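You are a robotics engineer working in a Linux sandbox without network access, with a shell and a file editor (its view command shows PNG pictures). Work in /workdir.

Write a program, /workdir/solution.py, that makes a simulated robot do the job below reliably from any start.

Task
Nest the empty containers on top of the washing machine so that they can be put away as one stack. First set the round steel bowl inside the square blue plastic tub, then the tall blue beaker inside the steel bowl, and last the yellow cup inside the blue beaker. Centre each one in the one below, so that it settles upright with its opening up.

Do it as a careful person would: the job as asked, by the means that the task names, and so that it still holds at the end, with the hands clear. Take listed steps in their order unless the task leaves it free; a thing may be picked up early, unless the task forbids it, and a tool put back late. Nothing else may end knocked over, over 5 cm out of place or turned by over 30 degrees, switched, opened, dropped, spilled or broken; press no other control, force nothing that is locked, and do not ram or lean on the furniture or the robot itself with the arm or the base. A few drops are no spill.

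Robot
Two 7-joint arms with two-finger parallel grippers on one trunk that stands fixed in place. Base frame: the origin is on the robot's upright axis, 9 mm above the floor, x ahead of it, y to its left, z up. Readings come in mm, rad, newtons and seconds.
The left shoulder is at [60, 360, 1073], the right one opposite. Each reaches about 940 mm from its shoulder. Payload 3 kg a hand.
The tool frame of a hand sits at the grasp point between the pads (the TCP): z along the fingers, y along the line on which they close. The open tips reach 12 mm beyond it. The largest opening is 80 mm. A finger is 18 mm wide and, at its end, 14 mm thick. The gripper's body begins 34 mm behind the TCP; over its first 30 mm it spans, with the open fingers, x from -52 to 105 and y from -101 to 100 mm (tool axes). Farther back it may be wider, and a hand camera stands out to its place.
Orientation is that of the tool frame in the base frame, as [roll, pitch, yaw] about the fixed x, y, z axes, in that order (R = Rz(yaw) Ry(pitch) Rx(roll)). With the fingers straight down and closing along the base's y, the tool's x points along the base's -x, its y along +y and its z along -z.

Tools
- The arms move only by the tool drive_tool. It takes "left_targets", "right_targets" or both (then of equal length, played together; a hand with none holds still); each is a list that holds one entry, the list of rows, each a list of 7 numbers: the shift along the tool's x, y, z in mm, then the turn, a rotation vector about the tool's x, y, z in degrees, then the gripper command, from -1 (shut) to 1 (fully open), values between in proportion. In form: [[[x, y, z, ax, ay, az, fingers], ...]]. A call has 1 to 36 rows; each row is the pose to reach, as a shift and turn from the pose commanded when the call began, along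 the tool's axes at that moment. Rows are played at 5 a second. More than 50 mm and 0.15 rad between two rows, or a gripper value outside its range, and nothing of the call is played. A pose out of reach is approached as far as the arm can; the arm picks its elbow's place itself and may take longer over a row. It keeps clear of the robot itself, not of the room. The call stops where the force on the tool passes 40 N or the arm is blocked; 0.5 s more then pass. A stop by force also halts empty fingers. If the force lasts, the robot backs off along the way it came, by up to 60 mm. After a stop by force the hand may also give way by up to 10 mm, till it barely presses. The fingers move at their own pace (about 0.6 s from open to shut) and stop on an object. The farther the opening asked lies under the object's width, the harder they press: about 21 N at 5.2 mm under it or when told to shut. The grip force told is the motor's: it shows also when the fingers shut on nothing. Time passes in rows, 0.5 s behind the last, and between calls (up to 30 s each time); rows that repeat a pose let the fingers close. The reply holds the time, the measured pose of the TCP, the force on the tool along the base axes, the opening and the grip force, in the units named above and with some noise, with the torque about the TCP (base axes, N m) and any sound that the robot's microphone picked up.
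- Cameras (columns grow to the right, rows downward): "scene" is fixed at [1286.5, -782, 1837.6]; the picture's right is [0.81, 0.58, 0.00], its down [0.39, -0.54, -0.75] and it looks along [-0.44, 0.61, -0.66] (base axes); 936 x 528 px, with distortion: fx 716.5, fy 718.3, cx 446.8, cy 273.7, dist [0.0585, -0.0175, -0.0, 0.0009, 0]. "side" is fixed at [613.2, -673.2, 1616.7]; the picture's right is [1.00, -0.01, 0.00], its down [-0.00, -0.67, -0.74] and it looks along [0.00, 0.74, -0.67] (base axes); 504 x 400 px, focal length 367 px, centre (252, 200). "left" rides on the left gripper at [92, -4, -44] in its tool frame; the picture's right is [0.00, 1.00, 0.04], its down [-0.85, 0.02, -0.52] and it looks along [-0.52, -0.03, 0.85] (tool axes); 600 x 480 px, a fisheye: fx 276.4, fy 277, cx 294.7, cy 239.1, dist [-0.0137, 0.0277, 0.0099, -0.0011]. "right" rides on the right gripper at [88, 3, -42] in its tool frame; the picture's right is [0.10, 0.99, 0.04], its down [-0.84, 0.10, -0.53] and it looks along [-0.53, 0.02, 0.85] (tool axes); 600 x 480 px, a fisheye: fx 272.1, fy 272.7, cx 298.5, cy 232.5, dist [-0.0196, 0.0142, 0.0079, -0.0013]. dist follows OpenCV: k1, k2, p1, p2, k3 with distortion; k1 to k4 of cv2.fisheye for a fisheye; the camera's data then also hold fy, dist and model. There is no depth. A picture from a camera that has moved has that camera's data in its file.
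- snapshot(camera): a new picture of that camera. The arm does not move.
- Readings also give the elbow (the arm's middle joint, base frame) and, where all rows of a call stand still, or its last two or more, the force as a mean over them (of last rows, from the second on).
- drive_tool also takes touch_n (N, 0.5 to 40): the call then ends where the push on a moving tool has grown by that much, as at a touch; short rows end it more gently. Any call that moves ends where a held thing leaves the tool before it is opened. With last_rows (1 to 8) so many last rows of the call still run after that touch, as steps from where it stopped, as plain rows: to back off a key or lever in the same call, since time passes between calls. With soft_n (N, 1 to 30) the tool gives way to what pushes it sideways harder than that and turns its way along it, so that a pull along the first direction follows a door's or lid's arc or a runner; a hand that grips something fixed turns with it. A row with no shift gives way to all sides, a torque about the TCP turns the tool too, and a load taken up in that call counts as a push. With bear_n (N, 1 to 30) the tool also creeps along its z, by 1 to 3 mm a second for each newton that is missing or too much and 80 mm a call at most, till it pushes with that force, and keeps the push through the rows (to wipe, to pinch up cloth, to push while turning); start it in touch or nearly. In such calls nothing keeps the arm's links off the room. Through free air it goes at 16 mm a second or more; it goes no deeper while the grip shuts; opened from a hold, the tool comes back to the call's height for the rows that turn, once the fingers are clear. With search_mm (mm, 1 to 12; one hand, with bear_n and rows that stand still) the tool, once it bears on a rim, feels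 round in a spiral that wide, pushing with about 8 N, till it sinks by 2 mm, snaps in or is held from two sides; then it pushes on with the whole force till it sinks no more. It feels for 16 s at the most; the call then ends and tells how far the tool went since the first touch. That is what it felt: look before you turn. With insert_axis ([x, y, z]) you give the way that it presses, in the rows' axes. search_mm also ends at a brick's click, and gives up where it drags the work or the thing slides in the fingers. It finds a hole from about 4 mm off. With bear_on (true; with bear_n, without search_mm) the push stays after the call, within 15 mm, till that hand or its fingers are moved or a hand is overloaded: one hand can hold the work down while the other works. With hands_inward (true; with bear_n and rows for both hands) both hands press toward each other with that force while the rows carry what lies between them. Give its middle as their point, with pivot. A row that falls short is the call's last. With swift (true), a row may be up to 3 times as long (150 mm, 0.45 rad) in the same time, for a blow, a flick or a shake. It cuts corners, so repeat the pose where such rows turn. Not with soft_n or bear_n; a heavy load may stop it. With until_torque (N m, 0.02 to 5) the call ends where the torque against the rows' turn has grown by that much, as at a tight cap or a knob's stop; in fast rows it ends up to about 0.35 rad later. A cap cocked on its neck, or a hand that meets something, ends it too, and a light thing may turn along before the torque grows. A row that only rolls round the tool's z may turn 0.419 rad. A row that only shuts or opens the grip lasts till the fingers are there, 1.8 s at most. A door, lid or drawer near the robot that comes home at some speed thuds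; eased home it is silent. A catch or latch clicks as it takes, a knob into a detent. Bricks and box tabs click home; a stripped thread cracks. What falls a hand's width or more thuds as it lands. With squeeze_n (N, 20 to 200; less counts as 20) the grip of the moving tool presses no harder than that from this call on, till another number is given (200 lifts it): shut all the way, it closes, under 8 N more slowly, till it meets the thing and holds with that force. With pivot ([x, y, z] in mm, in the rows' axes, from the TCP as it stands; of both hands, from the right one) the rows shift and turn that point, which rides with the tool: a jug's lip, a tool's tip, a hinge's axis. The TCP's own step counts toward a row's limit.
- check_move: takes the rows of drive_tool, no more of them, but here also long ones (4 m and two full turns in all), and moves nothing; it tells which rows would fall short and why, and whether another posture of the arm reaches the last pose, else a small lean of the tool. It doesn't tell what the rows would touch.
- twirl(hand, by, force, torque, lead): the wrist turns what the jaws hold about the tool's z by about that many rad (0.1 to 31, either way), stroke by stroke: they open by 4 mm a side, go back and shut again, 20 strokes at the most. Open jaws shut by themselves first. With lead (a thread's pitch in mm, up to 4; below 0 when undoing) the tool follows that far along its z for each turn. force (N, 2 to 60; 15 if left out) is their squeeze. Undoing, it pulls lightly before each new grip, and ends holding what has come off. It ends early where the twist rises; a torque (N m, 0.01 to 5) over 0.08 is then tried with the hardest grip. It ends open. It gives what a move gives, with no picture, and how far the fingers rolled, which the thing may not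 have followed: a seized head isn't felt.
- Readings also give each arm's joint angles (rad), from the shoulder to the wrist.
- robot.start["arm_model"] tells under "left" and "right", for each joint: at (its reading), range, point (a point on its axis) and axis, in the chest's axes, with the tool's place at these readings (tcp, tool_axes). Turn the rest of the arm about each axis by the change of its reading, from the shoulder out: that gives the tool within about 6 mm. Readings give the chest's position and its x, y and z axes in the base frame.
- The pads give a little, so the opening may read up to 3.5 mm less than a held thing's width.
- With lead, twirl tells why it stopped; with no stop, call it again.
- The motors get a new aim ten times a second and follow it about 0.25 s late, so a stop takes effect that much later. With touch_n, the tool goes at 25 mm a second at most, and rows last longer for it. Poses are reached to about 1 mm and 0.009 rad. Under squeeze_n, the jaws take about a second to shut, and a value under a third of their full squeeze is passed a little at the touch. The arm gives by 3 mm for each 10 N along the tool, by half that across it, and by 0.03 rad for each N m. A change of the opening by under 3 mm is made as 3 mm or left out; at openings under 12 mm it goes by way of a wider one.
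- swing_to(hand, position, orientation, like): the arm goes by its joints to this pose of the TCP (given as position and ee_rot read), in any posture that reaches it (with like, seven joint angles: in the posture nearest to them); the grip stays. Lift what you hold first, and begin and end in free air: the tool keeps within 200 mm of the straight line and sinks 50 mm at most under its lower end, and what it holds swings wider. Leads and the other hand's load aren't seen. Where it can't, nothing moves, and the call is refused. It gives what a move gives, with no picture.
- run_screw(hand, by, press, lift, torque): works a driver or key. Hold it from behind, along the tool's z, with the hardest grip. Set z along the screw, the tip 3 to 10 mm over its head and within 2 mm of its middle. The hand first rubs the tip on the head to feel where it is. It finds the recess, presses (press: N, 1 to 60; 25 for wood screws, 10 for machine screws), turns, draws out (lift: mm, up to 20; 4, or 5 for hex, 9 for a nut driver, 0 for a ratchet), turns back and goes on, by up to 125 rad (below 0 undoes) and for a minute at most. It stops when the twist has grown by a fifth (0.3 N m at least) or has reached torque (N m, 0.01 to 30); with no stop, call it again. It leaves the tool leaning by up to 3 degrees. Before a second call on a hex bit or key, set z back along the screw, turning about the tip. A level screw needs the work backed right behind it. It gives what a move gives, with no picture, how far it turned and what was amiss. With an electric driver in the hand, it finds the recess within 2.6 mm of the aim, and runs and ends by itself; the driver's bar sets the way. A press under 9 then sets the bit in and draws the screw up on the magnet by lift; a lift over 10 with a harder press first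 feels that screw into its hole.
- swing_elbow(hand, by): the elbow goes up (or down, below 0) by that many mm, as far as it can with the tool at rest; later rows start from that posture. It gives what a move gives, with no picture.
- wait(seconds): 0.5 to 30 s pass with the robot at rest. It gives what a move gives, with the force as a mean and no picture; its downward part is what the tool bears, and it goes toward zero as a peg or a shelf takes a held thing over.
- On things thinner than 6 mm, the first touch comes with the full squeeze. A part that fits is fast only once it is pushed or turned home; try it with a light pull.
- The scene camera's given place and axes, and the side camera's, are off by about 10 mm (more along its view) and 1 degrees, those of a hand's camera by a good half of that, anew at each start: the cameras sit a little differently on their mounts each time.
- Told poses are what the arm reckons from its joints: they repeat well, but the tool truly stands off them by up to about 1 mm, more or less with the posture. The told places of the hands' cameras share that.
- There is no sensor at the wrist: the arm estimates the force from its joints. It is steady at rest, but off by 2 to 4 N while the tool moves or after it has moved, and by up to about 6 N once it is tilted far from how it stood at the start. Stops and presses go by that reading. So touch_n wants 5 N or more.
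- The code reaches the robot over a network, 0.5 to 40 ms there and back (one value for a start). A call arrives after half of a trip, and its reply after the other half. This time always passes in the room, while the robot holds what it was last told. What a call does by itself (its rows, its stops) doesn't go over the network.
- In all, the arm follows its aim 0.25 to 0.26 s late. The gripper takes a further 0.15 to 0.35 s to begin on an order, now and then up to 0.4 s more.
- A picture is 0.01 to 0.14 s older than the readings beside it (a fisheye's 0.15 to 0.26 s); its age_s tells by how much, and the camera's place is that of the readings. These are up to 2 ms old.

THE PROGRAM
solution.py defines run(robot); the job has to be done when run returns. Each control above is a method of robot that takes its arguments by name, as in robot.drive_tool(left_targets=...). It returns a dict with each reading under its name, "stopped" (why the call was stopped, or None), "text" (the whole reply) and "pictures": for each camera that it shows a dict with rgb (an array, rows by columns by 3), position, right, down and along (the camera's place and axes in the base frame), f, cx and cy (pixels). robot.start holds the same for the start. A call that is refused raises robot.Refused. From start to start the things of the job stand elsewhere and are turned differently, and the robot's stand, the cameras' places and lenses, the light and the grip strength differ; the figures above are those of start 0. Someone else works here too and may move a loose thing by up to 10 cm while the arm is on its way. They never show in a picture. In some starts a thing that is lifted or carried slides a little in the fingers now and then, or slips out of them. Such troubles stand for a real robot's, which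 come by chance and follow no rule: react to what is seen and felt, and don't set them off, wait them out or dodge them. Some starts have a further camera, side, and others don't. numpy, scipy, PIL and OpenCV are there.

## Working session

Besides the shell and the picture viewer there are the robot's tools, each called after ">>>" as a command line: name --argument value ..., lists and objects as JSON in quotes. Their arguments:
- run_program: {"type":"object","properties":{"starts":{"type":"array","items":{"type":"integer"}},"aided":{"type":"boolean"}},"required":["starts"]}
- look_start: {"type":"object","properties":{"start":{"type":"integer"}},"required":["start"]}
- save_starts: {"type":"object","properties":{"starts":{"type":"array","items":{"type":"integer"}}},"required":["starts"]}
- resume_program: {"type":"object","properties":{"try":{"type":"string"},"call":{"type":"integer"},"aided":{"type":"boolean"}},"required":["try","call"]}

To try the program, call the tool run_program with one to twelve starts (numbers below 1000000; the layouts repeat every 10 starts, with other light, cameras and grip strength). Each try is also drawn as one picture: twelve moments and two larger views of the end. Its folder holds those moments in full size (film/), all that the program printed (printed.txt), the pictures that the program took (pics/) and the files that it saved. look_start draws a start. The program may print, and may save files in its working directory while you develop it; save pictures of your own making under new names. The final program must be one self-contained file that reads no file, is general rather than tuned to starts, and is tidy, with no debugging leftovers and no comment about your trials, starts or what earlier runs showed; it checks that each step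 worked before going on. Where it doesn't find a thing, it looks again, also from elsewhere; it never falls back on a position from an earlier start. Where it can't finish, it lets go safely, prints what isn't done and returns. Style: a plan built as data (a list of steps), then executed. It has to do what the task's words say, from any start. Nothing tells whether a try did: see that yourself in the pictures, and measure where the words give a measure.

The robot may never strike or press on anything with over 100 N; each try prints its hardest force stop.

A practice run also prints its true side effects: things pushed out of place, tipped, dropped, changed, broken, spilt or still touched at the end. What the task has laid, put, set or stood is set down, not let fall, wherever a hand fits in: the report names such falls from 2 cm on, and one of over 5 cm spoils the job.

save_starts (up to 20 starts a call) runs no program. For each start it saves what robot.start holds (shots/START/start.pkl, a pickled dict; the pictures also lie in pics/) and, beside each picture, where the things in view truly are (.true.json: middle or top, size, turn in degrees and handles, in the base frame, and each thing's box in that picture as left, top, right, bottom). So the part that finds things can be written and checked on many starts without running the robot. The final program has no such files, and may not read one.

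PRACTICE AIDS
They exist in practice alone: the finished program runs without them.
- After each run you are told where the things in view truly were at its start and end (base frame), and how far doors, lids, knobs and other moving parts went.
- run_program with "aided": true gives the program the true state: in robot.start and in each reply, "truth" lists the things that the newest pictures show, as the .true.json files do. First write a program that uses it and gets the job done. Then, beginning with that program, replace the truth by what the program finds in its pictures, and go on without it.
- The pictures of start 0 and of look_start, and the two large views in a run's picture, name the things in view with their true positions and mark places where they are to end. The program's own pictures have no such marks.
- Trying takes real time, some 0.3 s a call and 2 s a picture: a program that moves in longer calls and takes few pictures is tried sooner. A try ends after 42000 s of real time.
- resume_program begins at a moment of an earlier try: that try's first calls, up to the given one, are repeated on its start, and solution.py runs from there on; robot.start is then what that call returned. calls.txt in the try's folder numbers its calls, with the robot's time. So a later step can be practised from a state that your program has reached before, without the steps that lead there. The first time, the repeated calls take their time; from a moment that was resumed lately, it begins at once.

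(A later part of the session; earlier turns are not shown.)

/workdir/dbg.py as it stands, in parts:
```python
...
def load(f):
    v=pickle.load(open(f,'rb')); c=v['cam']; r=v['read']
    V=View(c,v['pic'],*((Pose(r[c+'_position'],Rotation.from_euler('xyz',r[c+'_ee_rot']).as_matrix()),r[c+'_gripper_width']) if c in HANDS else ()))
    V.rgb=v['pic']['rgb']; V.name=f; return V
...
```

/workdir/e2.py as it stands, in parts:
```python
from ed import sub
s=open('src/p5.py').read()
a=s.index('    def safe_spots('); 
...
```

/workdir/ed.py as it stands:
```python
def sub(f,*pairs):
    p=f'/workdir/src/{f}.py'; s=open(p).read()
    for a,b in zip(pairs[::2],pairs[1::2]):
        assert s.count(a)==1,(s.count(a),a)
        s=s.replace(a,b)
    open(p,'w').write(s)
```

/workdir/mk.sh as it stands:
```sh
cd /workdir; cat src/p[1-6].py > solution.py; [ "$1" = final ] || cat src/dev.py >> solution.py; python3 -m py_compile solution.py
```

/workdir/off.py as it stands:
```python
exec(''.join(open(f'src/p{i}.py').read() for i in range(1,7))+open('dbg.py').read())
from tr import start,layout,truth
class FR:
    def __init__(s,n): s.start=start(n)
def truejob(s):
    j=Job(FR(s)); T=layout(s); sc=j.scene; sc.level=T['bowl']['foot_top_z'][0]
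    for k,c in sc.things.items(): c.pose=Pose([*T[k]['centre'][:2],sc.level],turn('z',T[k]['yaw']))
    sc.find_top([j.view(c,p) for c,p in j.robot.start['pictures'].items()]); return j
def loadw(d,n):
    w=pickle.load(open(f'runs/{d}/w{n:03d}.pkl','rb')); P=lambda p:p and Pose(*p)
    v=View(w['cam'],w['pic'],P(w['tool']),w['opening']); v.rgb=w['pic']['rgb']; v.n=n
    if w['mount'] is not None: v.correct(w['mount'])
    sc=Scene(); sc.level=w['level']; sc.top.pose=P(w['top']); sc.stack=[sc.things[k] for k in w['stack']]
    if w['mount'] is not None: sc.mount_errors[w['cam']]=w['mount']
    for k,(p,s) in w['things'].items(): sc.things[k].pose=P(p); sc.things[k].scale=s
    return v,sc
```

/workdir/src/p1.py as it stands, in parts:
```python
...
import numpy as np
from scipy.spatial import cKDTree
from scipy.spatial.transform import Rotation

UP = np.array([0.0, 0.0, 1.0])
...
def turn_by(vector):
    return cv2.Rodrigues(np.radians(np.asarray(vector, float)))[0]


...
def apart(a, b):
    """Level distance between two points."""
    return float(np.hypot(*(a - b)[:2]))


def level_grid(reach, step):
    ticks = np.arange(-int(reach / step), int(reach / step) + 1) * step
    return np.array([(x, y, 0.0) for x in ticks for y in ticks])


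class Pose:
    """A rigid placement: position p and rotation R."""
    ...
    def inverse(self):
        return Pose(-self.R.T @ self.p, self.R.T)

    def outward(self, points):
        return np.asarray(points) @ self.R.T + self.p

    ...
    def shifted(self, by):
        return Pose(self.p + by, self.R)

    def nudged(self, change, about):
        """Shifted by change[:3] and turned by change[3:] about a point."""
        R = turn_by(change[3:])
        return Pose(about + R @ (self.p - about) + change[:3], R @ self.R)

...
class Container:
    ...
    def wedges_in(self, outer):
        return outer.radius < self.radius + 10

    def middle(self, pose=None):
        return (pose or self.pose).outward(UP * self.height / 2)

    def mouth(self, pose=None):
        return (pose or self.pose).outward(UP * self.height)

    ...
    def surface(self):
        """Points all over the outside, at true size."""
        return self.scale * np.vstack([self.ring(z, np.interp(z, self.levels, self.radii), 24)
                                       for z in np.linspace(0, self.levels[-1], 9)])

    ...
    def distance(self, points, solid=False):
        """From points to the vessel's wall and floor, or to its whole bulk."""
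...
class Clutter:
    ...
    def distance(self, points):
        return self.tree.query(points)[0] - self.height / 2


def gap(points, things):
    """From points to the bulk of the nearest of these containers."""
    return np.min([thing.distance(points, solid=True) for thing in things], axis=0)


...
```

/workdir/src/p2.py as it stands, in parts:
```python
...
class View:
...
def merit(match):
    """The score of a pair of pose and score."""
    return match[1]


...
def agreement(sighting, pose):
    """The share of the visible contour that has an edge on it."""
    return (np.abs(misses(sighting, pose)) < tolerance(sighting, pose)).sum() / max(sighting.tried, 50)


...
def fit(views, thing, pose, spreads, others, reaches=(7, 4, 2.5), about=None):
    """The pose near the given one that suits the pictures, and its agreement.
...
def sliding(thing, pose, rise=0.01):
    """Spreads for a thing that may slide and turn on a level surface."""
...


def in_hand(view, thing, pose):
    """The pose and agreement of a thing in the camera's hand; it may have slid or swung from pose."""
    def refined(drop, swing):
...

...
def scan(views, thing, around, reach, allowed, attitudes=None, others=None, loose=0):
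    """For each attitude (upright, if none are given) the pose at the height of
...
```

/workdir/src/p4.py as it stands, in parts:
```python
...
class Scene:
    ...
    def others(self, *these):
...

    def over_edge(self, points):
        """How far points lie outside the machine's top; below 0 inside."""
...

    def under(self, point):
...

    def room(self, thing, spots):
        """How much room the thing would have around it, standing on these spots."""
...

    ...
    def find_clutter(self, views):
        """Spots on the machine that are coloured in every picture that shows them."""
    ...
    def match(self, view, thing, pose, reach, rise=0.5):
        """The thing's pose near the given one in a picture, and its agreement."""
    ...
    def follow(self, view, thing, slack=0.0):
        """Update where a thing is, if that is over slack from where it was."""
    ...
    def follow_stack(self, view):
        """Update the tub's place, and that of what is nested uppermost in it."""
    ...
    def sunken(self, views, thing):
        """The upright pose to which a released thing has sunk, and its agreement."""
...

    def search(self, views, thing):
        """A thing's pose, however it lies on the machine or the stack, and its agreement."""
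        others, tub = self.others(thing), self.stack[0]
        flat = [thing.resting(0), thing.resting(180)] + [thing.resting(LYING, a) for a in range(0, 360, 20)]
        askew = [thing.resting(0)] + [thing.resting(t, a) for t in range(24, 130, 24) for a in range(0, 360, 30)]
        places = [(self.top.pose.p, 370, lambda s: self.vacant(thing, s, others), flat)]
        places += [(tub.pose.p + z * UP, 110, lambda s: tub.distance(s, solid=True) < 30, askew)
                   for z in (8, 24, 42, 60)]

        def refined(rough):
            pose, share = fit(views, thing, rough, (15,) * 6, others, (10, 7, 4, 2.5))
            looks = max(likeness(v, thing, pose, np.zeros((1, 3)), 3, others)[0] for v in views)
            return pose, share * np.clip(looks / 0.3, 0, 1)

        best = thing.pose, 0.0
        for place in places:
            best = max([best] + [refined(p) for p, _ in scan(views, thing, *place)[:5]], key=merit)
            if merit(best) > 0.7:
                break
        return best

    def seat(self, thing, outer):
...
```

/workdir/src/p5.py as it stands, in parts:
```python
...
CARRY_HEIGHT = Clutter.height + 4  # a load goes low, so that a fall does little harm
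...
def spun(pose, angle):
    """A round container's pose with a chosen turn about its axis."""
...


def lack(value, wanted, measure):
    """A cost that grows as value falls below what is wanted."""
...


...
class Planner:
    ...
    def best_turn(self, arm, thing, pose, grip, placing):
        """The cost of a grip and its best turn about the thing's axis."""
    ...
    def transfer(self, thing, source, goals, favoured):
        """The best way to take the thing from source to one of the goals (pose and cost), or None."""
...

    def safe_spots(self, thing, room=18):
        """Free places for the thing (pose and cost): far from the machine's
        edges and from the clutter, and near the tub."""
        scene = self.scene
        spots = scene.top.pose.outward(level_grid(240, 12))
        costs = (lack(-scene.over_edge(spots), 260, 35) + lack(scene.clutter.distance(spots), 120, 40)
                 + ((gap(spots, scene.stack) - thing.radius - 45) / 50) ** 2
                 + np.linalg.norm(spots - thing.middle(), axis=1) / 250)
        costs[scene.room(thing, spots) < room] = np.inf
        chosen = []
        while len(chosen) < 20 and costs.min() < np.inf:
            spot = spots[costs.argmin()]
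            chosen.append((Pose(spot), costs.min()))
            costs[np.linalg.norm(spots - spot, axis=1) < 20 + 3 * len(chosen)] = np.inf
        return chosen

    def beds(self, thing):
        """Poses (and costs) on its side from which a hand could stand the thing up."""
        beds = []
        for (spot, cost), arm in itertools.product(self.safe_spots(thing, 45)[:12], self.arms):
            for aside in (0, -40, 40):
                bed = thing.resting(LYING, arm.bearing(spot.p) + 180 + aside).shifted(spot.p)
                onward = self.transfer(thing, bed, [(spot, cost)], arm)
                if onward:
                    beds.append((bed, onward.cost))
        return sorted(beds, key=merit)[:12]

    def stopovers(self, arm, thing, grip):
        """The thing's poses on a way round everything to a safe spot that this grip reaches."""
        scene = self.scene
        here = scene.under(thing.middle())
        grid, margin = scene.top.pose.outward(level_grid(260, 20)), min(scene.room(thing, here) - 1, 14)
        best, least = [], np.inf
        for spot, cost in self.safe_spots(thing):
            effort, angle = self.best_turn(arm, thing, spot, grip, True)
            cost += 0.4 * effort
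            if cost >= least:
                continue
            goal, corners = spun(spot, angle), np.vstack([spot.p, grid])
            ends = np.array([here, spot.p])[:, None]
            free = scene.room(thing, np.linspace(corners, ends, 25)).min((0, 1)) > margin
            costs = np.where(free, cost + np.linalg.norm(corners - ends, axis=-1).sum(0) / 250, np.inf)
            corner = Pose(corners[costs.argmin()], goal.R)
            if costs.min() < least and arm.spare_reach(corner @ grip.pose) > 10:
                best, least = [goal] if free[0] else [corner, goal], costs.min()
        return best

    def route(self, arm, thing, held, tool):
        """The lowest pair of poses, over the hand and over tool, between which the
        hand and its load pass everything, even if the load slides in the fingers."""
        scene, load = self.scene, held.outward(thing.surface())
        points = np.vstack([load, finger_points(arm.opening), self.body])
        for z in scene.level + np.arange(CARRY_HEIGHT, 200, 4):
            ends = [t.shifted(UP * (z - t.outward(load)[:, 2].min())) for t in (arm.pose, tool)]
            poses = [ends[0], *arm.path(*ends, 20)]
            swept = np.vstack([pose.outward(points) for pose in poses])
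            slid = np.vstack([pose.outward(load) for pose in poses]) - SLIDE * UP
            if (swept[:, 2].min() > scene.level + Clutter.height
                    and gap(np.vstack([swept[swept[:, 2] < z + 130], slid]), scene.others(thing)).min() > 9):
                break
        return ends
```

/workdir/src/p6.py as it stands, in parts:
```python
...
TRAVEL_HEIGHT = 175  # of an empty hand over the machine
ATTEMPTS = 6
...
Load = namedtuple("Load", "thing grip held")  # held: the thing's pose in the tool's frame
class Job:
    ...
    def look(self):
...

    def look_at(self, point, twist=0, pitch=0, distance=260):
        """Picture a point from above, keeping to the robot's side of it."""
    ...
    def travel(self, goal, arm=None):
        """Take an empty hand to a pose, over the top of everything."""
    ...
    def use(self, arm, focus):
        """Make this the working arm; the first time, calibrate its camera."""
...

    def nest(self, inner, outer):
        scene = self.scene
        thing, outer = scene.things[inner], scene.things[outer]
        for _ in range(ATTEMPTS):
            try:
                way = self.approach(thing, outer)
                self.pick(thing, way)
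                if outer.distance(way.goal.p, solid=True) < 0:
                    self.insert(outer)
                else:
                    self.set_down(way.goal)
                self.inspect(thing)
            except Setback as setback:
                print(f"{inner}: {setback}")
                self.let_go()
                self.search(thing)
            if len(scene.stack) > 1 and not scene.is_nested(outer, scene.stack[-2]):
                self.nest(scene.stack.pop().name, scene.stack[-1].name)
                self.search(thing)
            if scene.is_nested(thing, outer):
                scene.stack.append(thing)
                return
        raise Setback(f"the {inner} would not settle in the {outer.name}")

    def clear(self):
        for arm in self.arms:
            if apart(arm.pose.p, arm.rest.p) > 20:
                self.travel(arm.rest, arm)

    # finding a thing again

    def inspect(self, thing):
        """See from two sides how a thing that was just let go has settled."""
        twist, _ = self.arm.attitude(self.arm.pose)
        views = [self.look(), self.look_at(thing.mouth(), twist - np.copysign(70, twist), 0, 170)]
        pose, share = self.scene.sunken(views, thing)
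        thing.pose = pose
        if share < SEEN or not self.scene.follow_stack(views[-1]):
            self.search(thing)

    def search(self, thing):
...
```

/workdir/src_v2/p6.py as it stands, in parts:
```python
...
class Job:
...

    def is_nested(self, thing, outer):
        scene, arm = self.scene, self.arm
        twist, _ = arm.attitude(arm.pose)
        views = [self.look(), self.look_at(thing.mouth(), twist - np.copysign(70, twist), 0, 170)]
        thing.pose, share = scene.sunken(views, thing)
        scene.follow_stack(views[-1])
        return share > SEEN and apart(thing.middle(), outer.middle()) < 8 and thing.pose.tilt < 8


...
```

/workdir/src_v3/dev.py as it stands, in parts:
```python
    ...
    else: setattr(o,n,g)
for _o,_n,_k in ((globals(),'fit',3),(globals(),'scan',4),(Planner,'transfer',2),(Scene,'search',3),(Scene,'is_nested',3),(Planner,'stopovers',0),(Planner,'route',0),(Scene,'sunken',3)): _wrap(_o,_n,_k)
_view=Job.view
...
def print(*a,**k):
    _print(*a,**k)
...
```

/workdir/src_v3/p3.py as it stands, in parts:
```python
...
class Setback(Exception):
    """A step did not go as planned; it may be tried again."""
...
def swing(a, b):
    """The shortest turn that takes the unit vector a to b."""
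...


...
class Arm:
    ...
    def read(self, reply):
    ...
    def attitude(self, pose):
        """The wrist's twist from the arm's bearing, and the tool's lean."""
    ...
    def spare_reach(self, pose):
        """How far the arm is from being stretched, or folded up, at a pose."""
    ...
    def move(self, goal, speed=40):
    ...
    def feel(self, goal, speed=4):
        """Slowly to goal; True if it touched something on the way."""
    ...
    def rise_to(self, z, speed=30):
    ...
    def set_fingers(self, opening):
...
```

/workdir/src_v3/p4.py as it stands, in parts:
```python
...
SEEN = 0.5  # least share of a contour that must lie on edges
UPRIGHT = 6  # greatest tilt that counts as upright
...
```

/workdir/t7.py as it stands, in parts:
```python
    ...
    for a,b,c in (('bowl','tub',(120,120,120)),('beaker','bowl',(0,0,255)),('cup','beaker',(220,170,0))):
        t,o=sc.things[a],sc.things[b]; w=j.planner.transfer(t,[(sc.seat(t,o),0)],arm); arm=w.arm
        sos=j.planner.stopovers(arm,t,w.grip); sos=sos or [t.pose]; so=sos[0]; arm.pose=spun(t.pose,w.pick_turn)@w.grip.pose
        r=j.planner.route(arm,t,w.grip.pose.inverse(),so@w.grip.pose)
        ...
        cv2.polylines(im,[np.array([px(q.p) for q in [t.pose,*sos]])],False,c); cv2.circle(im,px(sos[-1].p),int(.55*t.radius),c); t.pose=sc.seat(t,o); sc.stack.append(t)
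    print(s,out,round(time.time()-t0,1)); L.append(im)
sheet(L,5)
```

```bash
cd /workdir && cat > e3.py <<'EOF'
from ed import sub
s=open('src/p6.py').read()
a=s.index('    def nest(')
s=s[:a]+'''    def nest(self, inner, outer):
        scene = self.scene
        thing, outer = scene.things[inner], scene.things[outer]
        for _ in range(ATTEMPTS):
            try:
                way = self.approach(thing, outer)
                self.pick(thing, way)
                if outer.distance(way.goal.p, solid=True) < 0:
                    self.insert(outer)
                    self.inspect(thing)
                else:
                    self.set_down(way.goal)
            except Setback as setback:
                print(f"{inner}: {setback}")
                self.let_go()
                self.search(thing)
            if len(scene.stack) > 1 and not scene.is_nested(outer, scene.stack[-2], slack=22):
                self.nest(scene.stack.pop().name, scene.stack[-1].name)
                self.search(thing)
            if scene.is_nested(thing, outer):
                scene.stack.append(thing)
                return
        raise Setback(f"the {inner} would not settle in the {outer.name}")

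    def clear(self):
        for arm in self.arms:
            if apart(arm.pose.p, arm.rest.p) > 20:
                self.travel(arm.rest, arm)

    # finding a thing again

    def inspect(self, thing):
        """See from two sides how a thing that was just let go has settled."""
        twist, _ = self.arm.attitude(self.arm.pose)
        views = [self.look(), self.look_at(thing.mouth(), twist - np.copysign(70, twist), 0, 170)]
        thing.pose, share = self.scene.sunken(views, thing)
        if share < SEEN or not self.scene.follow_stack(views[-1]):
            raise Setback("it is not where it was let go")

    def search(self, thing):
        """Look all over the machine for a thing, and see whether it has upset the stack."""
        scene = self.scene
        last = scene.under(thing.middle())
        for focus, pitch in (((2 * last + scene.top.pose.p) / 3, -12), (scene.top.pose.p, 0), (last, -20)):
            inward = np.sign(self.arm.shoulder[1])
            views = [self.look_at(focus, twist * inward, pitch, 320) for twist in (70, 0, -90)]
            if any(map(scene.follow_stack, views)) and scene.search(views, thing):
                scene.check_uppermost(views)
                scene.find_clutter(views)
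                return
        raise Setback(f"the {thing.name} or the tub is not on the machine any more")

    # handling

    def choose_way(self, thing, outer):
        """Straight into outer if the thing stands upright; else it is stood on a
        free spot first, or, failing that, laid so that this can be done."""
        planner, way = self.planner, None
        if thing.pose.tilt < 25:
            way = planner.transfer(thing, thing.pose, [(self.scene.seat(thing, outer), 0)], self.arm)
        for goals in (planner.safe_spots, planner.beds):
            way = way or planner.transfer(thing, thing.pose, goals(thing), self.arm)
        if not way:
            raise Setback("no hand reaches it")
        return way

    def approach(self, thing, outer):
        """Bring a hand down over the thing, following it if it is moved."""
        for _ in range(8):
            way = self.choose_way(thing, outer)
            if way.arm is not self.arm:
                self.use(way.arm, (thing.middle() + 2 * outer.middle()) / 3)
                continue
            if abs(self.arm.order - way.grip.approach) > 1:
                self.arm.set_fingers(way.grip.approach)
            for height in (70, 35):
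                expected = thing.middle()
                self.travel((spun(thing.pose, way.pick_turn) @ way.grip.pose).shifted(height * UP))
                if not self.scene.follow(self.look(), thing):
                    raise Setback("it is not where it was")
                if apart(thing.middle(), expected) > 4:
                    break
            else:
                return way
        raise Setback("it does not stay in its place")

    def pick(self, thing, way):
        arm, expected = self.arm, thing.pose
        tool = spun(expected, way.pick_turn) @ way.grip.pose
        if arm.feel(tool, 5) and arm.feel(tool) and arm.pose.p[2] > tool.p[2] + 3:
            raise Setback("the fingers met something on the way down")
        pose, share = self.scene.match(self.look(), thing, expected, 4)
        if share < 0.35 or apart(thing.middle(pose), thing.middle()) > 6:
            raise Setback("it is not between the fingers")
        arm.set_fingers(0)
        self.load = Load(thing, way.grip, arm.pose.inverse() @ pose)
        self.check_grip()

    def is_holding(self):
        return self.load and max(self.load.grip.width - 8, 0.4) < self.arm.opening < self.load.grip.width + 8

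    def check_grip(self):
        if not self.is_holding():
            raise Setback("it is not in the fingers")

    def check_load(self):
        """See how the load sits in the fingers now; returns the picture."""
        self.check_grip()
        (thing, _, held), tool, view = self.load, self.arm.pose, self.look()
        pose, share = in_hand(view, thing, tool @ held)
        thing.pose = pose if share > 0.4 else tool @ held
        self.load = self.load._replace(held=tool.inverse() @ thing.pose)
        return view

    def tool_for(self, goal):
        """The tool pose that holds the load at goal, but for a turn about its axis."""
        _, grip, held = self.load
        planned = goal @ grip.pose @ held
        return Pose(goal.p, turn_by(swing(planned.R[:, 2], goal.R[:, 2])) @ planned.R) @ held.inverse()

    def carry(self, goal):
        """Take the load over goal by the lowest free way; returns a picture from
        there. A load that has slid to the fingertips is put down for a new grip."""
        while True:
            thing, grip, held = self.load
            if held.inverse().p[2] > thing.height + 1 or (grip.pose @ held).tilt > 20:
                self.put_down()
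                raise Setback("it has slid in the fingers")
            begin, end = self.planner.route(self.arm, thing, held, self.tool_for(goal))
            is_high_enough = begin.p[2] < self.arm.pose.p[2] + 5
            self.arm.move(end if is_high_enough else begin, 20)
            view = self.check_load()
            if is_high_enough:
                return view

    def landing(self, seat):
        """The load's pose as it lands on seat, turned to suit the hand."""
        thing, grip, _ = self.load
        cost, angle = self.planner.best_turn(self.arm, thing, seat, grip, True)
        if cost == np.inf:
            raise Setback("its place is out of reach now")
        return spun(seat, angle) @ grip.tip

    def lower(self, goal, entry):
        """Lower the load to goal, by feel for the last entry mm."""
        arm, tool = self.arm, self.tool_for(goal)
        if arm.pose.p[2] > tool.p[2] + entry:
            arm.move(tool.shifted(entry * UP), 10)
        if not arm.feel(tool.shifted(8 * UP), 5):
            arm.feel(tool.shifted(-15 * UP), 2)

    def release(self):
        thing, grip, held = self.load
        thing.pose, self.load = self.arm.pose @ held, None
        self.arm.set_fingers(grip.release)

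    def withdraw(self):
        self.arm.move(self.arm.pose @ Pose(-25 * UP), 10)
        self.arm.rise_to(self.arm.pose.p[2] + 60)

    def put_down(self):
        """Lower the load by feel, right where it is, and leave it there."""
        arm, (thing, _, held) = self.arm, self.load
        height = (arm.pose @ held).outward(thing.surface())[:, 2].min() - self.scene.level
        arm.feel(arm.pose.shifted(-(height + 12) * UP), 3)
        self.release()
        self.withdraw()

    def set_down(self, spot):
        thing = self.load.thing
        self.carry(self.landing(spot))
        self.put_down()
        thing.pose = spot

    def insert(self, outer):
        """Carry the load away from the machine's edges, then up and into outer."""
        scene, (thing, grip, _) = self.scene, self.load
        if scene.stack[0].distance(thing.pose.p, solid=True) > 5:
            for stopover in self.planner.stopovers(self.arm, thing, grip):
                scene.follow(self.carry(stopover), scene.stack[0], slack=10)
        for _ in range(4):
            goal = self.landing(scene.seat(thing, outer))
            expected = outer.pose.p
            if not scene.follow_stack(self.carry(goal)):
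                raise Setback(f"the {outer.name} is not where it was")
            if apart(outer.pose.p, expected) < 8:
                break
        goal = goal.shifted(outer.pose.p - expected)
        self.lower(goal, outer.mouth()[2] + 8 - goal.p[2])
        self.release()
        if thing.wedges_in(outer):
            self.twist_home(thing, outer)
        self.withdraw()

    def twist_home(self, thing, outer):
        """A close fit may wedge early; eased and twisted a little, it sinks further."""
        arm = self.arm
        before, after = (arm.pose.nudged(np.array([0, 0, rise, 0, 0, twist]), outer.mouth())
                         for rise, twist in ((3, -5), (6, 5)))
        for _ in range(3):
            arm.move(before, 5)
            pose, share = self.scene.sunken([self.look()], thing)
            proud = thing.mouth(pose)[2] - outer.mouth()[2]
            if share < SEEN or not 0.23 < proud / thing.height < 0.45:
                return
            thing.pose = pose
            arm.set_fingers(0)
            arm.rise_to(after.p[2])
            arm.feel(after)
            arm.set_fingers(80)

    def let_go(self):
        """Set down whatever is still held, and lift the hand clear."""
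        arm = self.arm
        if self.load:
            arm.set_fingers(0)
            thing, grip, held = self.load
            thing.pose = arm.pose @ held
            with contextlib.suppress(Setback):
                self.check_load()
                for spot in self.planner.stopovers(arm, thing, grip)[-1:]:
                    self.carry(spot)
        with contextlib.suppress(Setback):
            if self.is_holding():
                self.put_down()
        self.load = None
        arm.rise_to(self.scene.level + TRAVEL_HEIGHT)
        arm.set_fingers(80)


PLAN = [
    ("survey", {}),
    ("nest", {"inner": "bowl", "outer": "tub"}),
    ("nest", {"inner": "beaker", "outer": "bowl"}),
    ("nest", {"inner": "cup", "outer": "beaker"}),
    ("clear", {}),
]


def run(robot):
    job = Job(robot)
    for index, (action, arguments) in enumerate(PLAN):
        try:
            getattr(job, action)(**arguments)
        except Setback as setback:
            print(f"Giving up: {setback}. Not done: {PLAN[index:]}")
            with contextlib.suppress(Setback):
                job.clear()
            return
'''
open('src/p6.py','w').write(s)
sub('p4','''    def search(self, views, thing):
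        """A thing's pose, however it lies on the machine or the stack, and its agreement."""''',
'''    def search(self, views, thing, least=SEEN):
        """Update a thing's pose, however it lies on the machine or the stack; False if not seen."""''',
'''        best = thing.pose, 0.0
        for place in places:
            best = max([best] + [refined(p) for p, _ in scan(views, thing, *place)[:5]], key=merit)
            if merit(best) > 0.7:
                break
        return best
''','''        pose, share = thing.pose, 0.0
        for place in places:
            pose, share = max([(pose, share)] + [refined(p) for p, _ in scan(views, thing, *place)[:5]], key=merit)
            if share > 0.7:
                break
        if share > least:
            thing.pose = Pose(thing.middle(pose) - UP * thing.height / 2) if pose.tilt < UPRIGHT else pose
        return share > least

    def check_uppermost(self, views):
        """Update the pose of what was nested last, in case it has been knocked."""
        for thing in self.stack[1:][-1:]:
            pose, share = fit(views, thing, thing.pose, sliding(thing, thing.pose), self.others(thing))
            if share > SEEN:
                thing.pose = pose
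            else:
                self.search(views, thing, max(SEEN, share + 0.15))
''',
'''    def is_nested(self, thing, outer):
        seat = self.seat(thing, outer)
        return thing.pose.tilt < UPRIGHT and apart(thing.pose.p, seat.p) < 9 and''','''    def is_nested(self, thing, outer, slack=9):
        seat = self.seat(thing, outer)
        return thing.pose.tilt < UPRIGHT and apart(thing.pose.p, seat.p) < slack and''')
sub('dev',"(Planner,'transfer',2)","(Job,'choose_way',2)")
EOF
python3 e3.py && sh mk.sh && python3 - <<'EOF'
s=open('/workdir/t7.py').read().replace("transfer(t,[","transfer(t,t.pose,[")
open('/workdir/t7.py','w').write(s)
EOF
export OMP_NUM_THREADS=1 OPENBLAS_NUM_THREADS=1; python3 t7.py
```

```text
21  bowl 11.4 left p0 h26 n1 e104 beaker 0.3 left p0 h26 n1 e247 cup 4.2 left p0 h30 n2 e247 4.6
2  bowl 8.3 right p0 h26 n1 e176 beaker 3.2 left p16 h26 n1 e224 cup 5.1 left p16 h26 n2 e164 3.6
3  bowl 8.3 right p0 h26 n1 e152 beaker 2.9 left p8 h26 n1 e235 cup 4.2 left p0 h26 n2 e235 4.0
4  bowl 7.3 left p0 h26 n1 e140 beaker 0.3 left p0 h26 n1 e200 cup 4.1 left p0 h26 n1 e200 5.3
5  bowl 9.1 left p0 h26 n1 e163 beaker 2.2 left p22 h26 n1 e211 cup 6.4 left p22 h26 n1 e211 4.3
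16  bowl 8.3 right p0 h26 n1 e140 beaker 2.3 left p0 h26 n1 e211 cup 4.2 left p0 h26 n2 e188 4.7
7  bowl 9.0 left p0 h26 n1 e199 beaker 0.4 left p0 h26 n2 e187 cup 4.3 left p0 h30 n2 e187 5.0
8  bowl 7.9 right p0 h26 n1 e187 beaker 2.2 right p22 h26 n1 e52 cup 4.5 right p8 h26 n1 e33 5.0
9  bowl 7.7 right p0 h34 n1 e235 beaker 2.4 left p0 h26 n2 e271 cup 4.2 left p0 h26 n2 e271 4.8
20  bowl 8.1 right p0 h26 n1 e140 beaker 3.4 left p16 h26 n2 e224 cup 5.2 left p16 h26 n2 e200 3.7
```

View /workdir/pics/a.png

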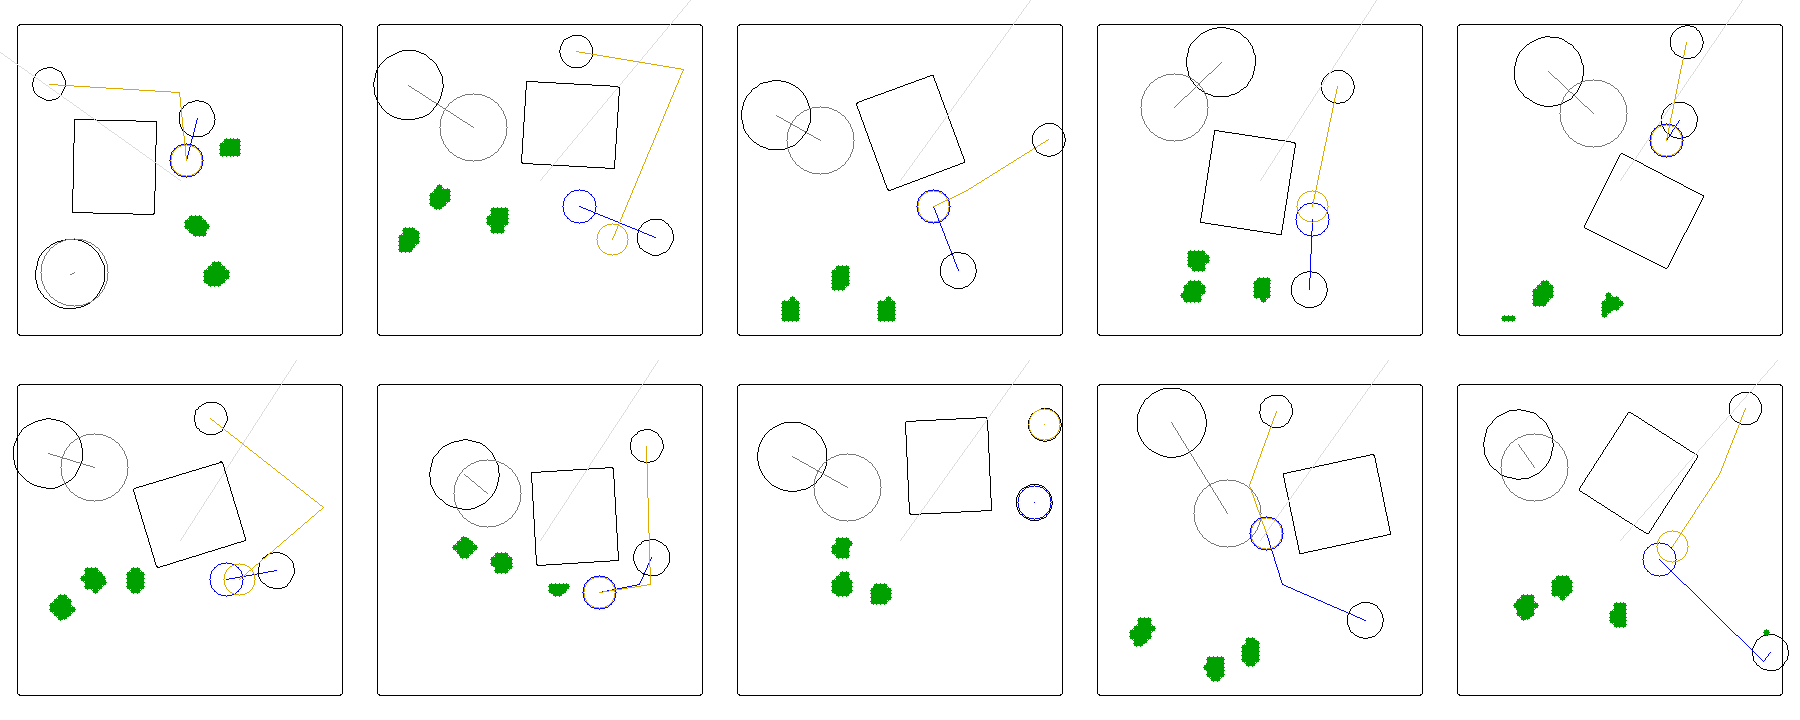

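```bash
cd /workdir && cat > e4.py <<'EOF'
from ed import sub
s=open('src/p5.py').read()
a=s.index('    def safe_spots('); b=s.index('    def beds(')
s=s[:a]+'''    def risk(self, thing, spots):
        """What it would cost to drop the thing on these spots: least far from the
        machine's edges and from the clutter, and a little way off the tub."""
        scene = self.scene
        return (lack(-scene.over_edge(spots), 260, 35) + lack(scene.clutter.distance(spots), 120, 40)
                + ((gap(spots, scene.stack) - thing.radius - 45) / 35) ** 2)

    def safe_spots(self, thing, room=18):
        """Free places for the thing, as pose and cost."""
        spots = self.scene.top.pose.outward(level_grid(240, 12))
        costs = self.risk(thing, spots) + np.linalg.norm(spots - thing.middle(), axis=1) / 250
        costs[self.scene.room(thing, spots) < room] = np.inf
        chosen = []
        while len(chosen) < 20 and costs.min() < np.inf:
            spot = spots[costs.argmin()]
            chosen.append((Pose(spot), costs.min()))
            costs[np.linalg.norm(spots - spot, axis=1) < 20 + 3 * len(chosen)] = np.inf
        return chosen

'''+s[b:]
a=s.index('    def stopovers('); b=s.index('    def route(')
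s=s[:a]+'''    def stopovers(self, arm, thing):
        """Tool poses that take the held thing round everything to a safe spot."""
        here = self.scene.under(thing.middle())
        spots = self.scene.top.pose.outward(level_grid(265, 12))
        spots = np.array([here] + [spot for spot in spots[self.scene.room(thing, spots) > 18]
                                   if arm.spare_reach(arm.pose.shifted(spot - here + 100 * UP)) > 15])
        tree = cKDTree(spots)
        lengths, before = dijkstra(tree.sparse_distance_matrix(tree, 40), indices=0, return_predecessors=True)
        way = [np.argmin(self.risk(thing, spots) + lengths / 50)]
        while way[0]:
            way.insert(0, before[way[0]])
        corners = cv2.approxPolyDP(np.float32(spots[way, :2] - here[:2]), 6, False)[1:, 0]
        return [arm.pose.shifted(np.r_[corner, 0]) for corner in corners]

'''+s[b:]
open('src/p5.py','w').write(s)
sub('p1','from scipy.spatial import cKDTree\n','from scipy.sparse.csgraph import dijkstra\nfrom scipy.spatial import cKDTree\n')
sub('p6','''    def carry(self, goal):
        """Take the load over goal by the lowest free way; returns a picture from
        there. A load that has slid to the fingertips is put down for a new grip."""''','''    def carry(self, tool):
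        """Take the load over a tool pose by the lowest free way; returns a picture from
        there. A load that has slid to the fingertips is put down for a new grip."""''',
'held, self.tool_for(goal))','held, tool)',
'''        thing = self.load.thing
        self.carry(self.landing(spot))
        self.put_down()
        thing.pose = spot
''','''        thing, goal = self.load.thing, self.landing(spot)
        self.carry(self.tool_for(goal))
        self.lower(goal, CARRY_HEIGHT - 6)
        self.release()
        self.withdraw()
        thing.pose = spot
''',
'''        scene, (thing, grip, _) = self.scene, self.load
        if scene.stack''','''        scene, thing = self.scene, self.load.thing
        if scene.stack''','stopovers(self.arm, thing, grip)','stopovers(self.arm, thing)',
'scene.follow_stack(self.carry(goal))','scene.follow_stack(self.carry(self.tool_for(goal)))',
'''            thing, grip, held = self.load
            thing.pose = arm.pose @ held
''','''            thing, _, held = self.load
            thing.pose = arm.pose @ held
''',
'''                for spot in self.planner.stopovers(arm, thing, grip)[-1:]:
                    self.carry(spot)
''','''                for spot, _ in self.planner.safe_spots(thing):
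                    tool = arm.pose.shifted(spot.p - self.scene.under(thing.middle()))
                    if arm.spare_reach(tool) > 15:
                        self.carry(tool)
                        break
''',
'''        if arm.pose.p[2] > tool.p[2] + entry:
            arm.move(tool.shifted(entry * UP), 10)
''','''        arm.move(tool.shifted(entry * UP), 10)
''')
s=open('t7.py').read()
a=s.index('        sos=j.planner'); b=s.index('    print(s,out')
s=s[:a]+'''        arm.pose=spun(t.pose,w.pick_turn)@w.grip.pose; held=w.grip.pose.inverse(); z0=arm.pose.p[2]
        sos=[arm.pose]+j.planner.stopovers(arm,t); H=[]
        for q in sos[1:]: arm.pose=j.planner.route(arm,t,held,q)[1]; H.append(round(arm.pose.p[2]-z0))
        sos=[q@held for q in sos]
        out+=f' {a} {w.cost:.1f} {arm.hand} p{np.degrees(np.arcsin(w.grip.pose.R[0,2])):.0f} h{H} e{-sc.over_edge(sos[-1].p):.0f}'
        cv2.polylines(im,[np.array([px(q.p) for q in sos])],False,c); cv2.circle(im,px(sos[-1].p),int(.55*t.radius),c); t.pose=sc.seat(t,o); sc.stack.append(t)
'''+s[b:]
open('t7.py','w').write(s)
EOF
python3 e4.py && sh mk.sh; export OMP_NUM_THREADS=1 OPENBLAS_NUM_THREADS=1; python3 t7.py
```

```text
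21  bowl 11.4 left p0 h[58] e139 beaker 0.3 left p0 h[26] e247 cup 4.2 left p0 h[26, 26, 30, 30] e259 3.6
2  bowl 8.3 right p0 h[26] e175 beaker 3.2 left p16 h[26] e224 cup 5.1 left p16 h[26, 26, 26, 30, 30, 34, 26, 26] e224 3.2
3  bowl 8.3 right p0 h[58] e152 beaker 2.9 left p8 h[26] e223 cup 4.2 left p0 h[26, 30] e235 3.4
4  bowl 7.3 left p0 h[26] e139 beaker 0.3 left p0 h[26] e199 cup 4.1 left p0 h[26] e187 3.1
5  bowl 9.1 left p0 h[50] e211 beaker 2.2 left p22 h[26] e211 cup 6.4 left p22 h[26, 26] e211 3.4
16  bowl 8.3 right p0 h[26, 26] e139 beaker 2.3 left p0 h[26] e211 cup 4.2 left p0 h[26, 26, 26, 30] e211 3.5
7  bowl 9.0 left p0 h[26] e199 beaker 0.4 left p0 h[26, 26, 26] e175 cup 4.3 left p0 h[26, 26, 30] e187 3.7
8  bowl 7.9 right p0 h[50] e199 beaker 2.2 right p22 h[26] e80 cup 4.5 right p8 h[30] e80 4.2
9  bowl 7.7 right p0 h[58] e139 beaker 2.4 left p0 h[26, 26] e259 cup 4.2 left p0 h[26, 26] e247 4.3
20  bowl 8.1 right p0 h[26] e139 beaker 3.4 left p16 h[26, 26, 26, 26] e224 cup 5.2 left p16 h[26, 26, 26] e224 3.2
```

View /workdir/pics/a.png

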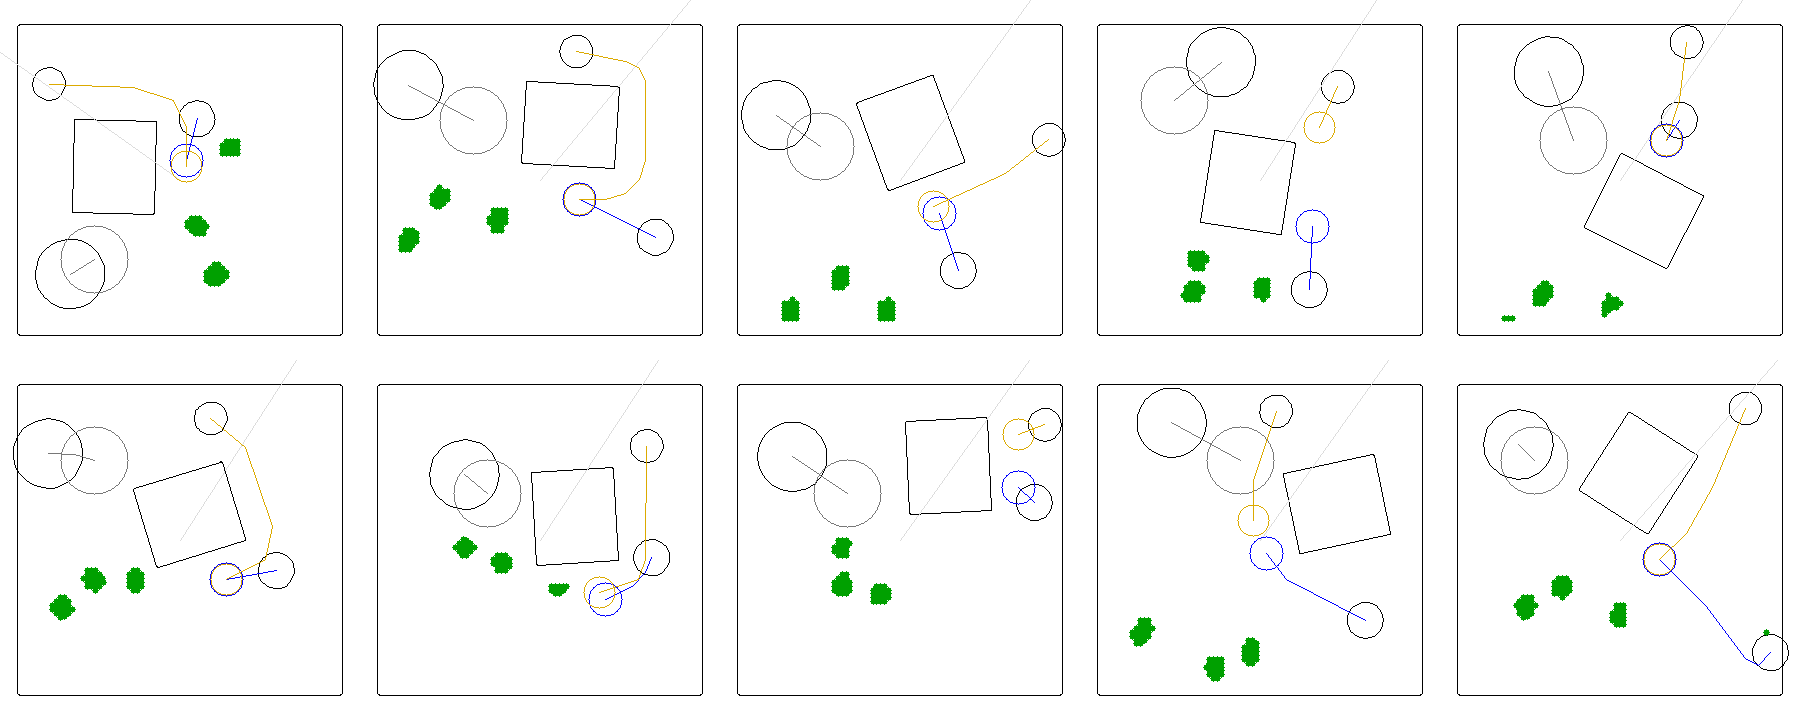

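```bash
cd /workdir && cat > e5.py <<'EOF'
from ed import sub
sub('p5','self.scene.room(thing, spots) > 18]','self.scene.room(thing, spots) > 23]','here[:2]), 6, False)','here[:2]), 11, False)','cost + 2 * (arm is not favoured)','cost + 0.5 * (arm is not favoured)','lengths / 50','lengths / 30')
sub('p4','(gap(spots, self.others()) > 8)','(gap(spots, self.others()) > 14)')
EOF
python3 e5.py && sh mk.sh; export OMP_NUM_THREADS=1 OPENBLAS_NUM_THREADS=1; python3 t7.py
cat > lg.sh <<'EOF'
for d in "$@"; do echo == $d; grep -E "HOLD|left the|PRINT|sunken|thud|choose_way" runs/$d/log.txt | sed -E 's/ tilt 0.0//g; s/ +/ /g; s/sunken \(., /S /; s/choose_way \(., /W /; s/ [0-9.]+s$//; s/ tilt / t/g; s/; the commanded.*one//' | python3 -c "
import sys,re
for l in sys.stdin:
    if l.startswith('HOLD'):
        v=[abs(float(x)) for x in re.findall(r'-?\d+\.\d*',l)]
        if max(v)<3.5: continue
    print(l.rstrip()[:170])"; done
EOF
```

```text
21  bowl 9.9 left p0 h[58] e127 beaker 0.3 left p0 h[26] e247 cup 4.2 left p0 h[26, 26, 30] e259 3.6
2  bowl 6.8 right p0 h[26] e175 beaker 1.7 left p16 h[26] e212 cup 5.1 left p16 h[26, 26, 26, 30, 30, 26] e224 3.1
3  bowl 6.8 right p0 h[58] e152 beaker 1.4 left p8 h[26] e223 cup 4.2 left p0 h[30, 30] e235 3.3
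4  bowl 5.8 left p0 h[26] e139 beaker 0.3 left p0 h[26] e187 cup 4.1 left p0 h[26] e187 3.2
5  bowl 7.6 left p0 h[50] e211 beaker 2.2 left p22 h[26] e211 cup 6.4 left p22 h[26] e211 3.4
16  bowl 6.8 right p0 h[26] e139 beaker 0.8 left p0 h[26] e211 cup 4.2 left p0 h[26, 26] e151 3.4
7  bowl 7.5 left p0 h[26] e187 beaker 0.4 left p0 h[26, 26] e175 cup 4.3 left p0 h[26] e115 3.8
8  bowl 6.4 right p0 h[50] e199 beaker 0.8 left p0 h[26, 26] e224 cup 4.1 left p0 h[26, 30, 26] e236 4.0
9  bowl 6.2 right p0 h[26] e127 beaker 0.9 left p0 h[26] e199 cup 4.2 left p0 h[26, 26] e235 4.1
20  bowl 6.6 right p0 h[26] e139 beaker 1.9 left p16 h[26] e212 cup 5.0 right p8 h[30] e152 3.0
```

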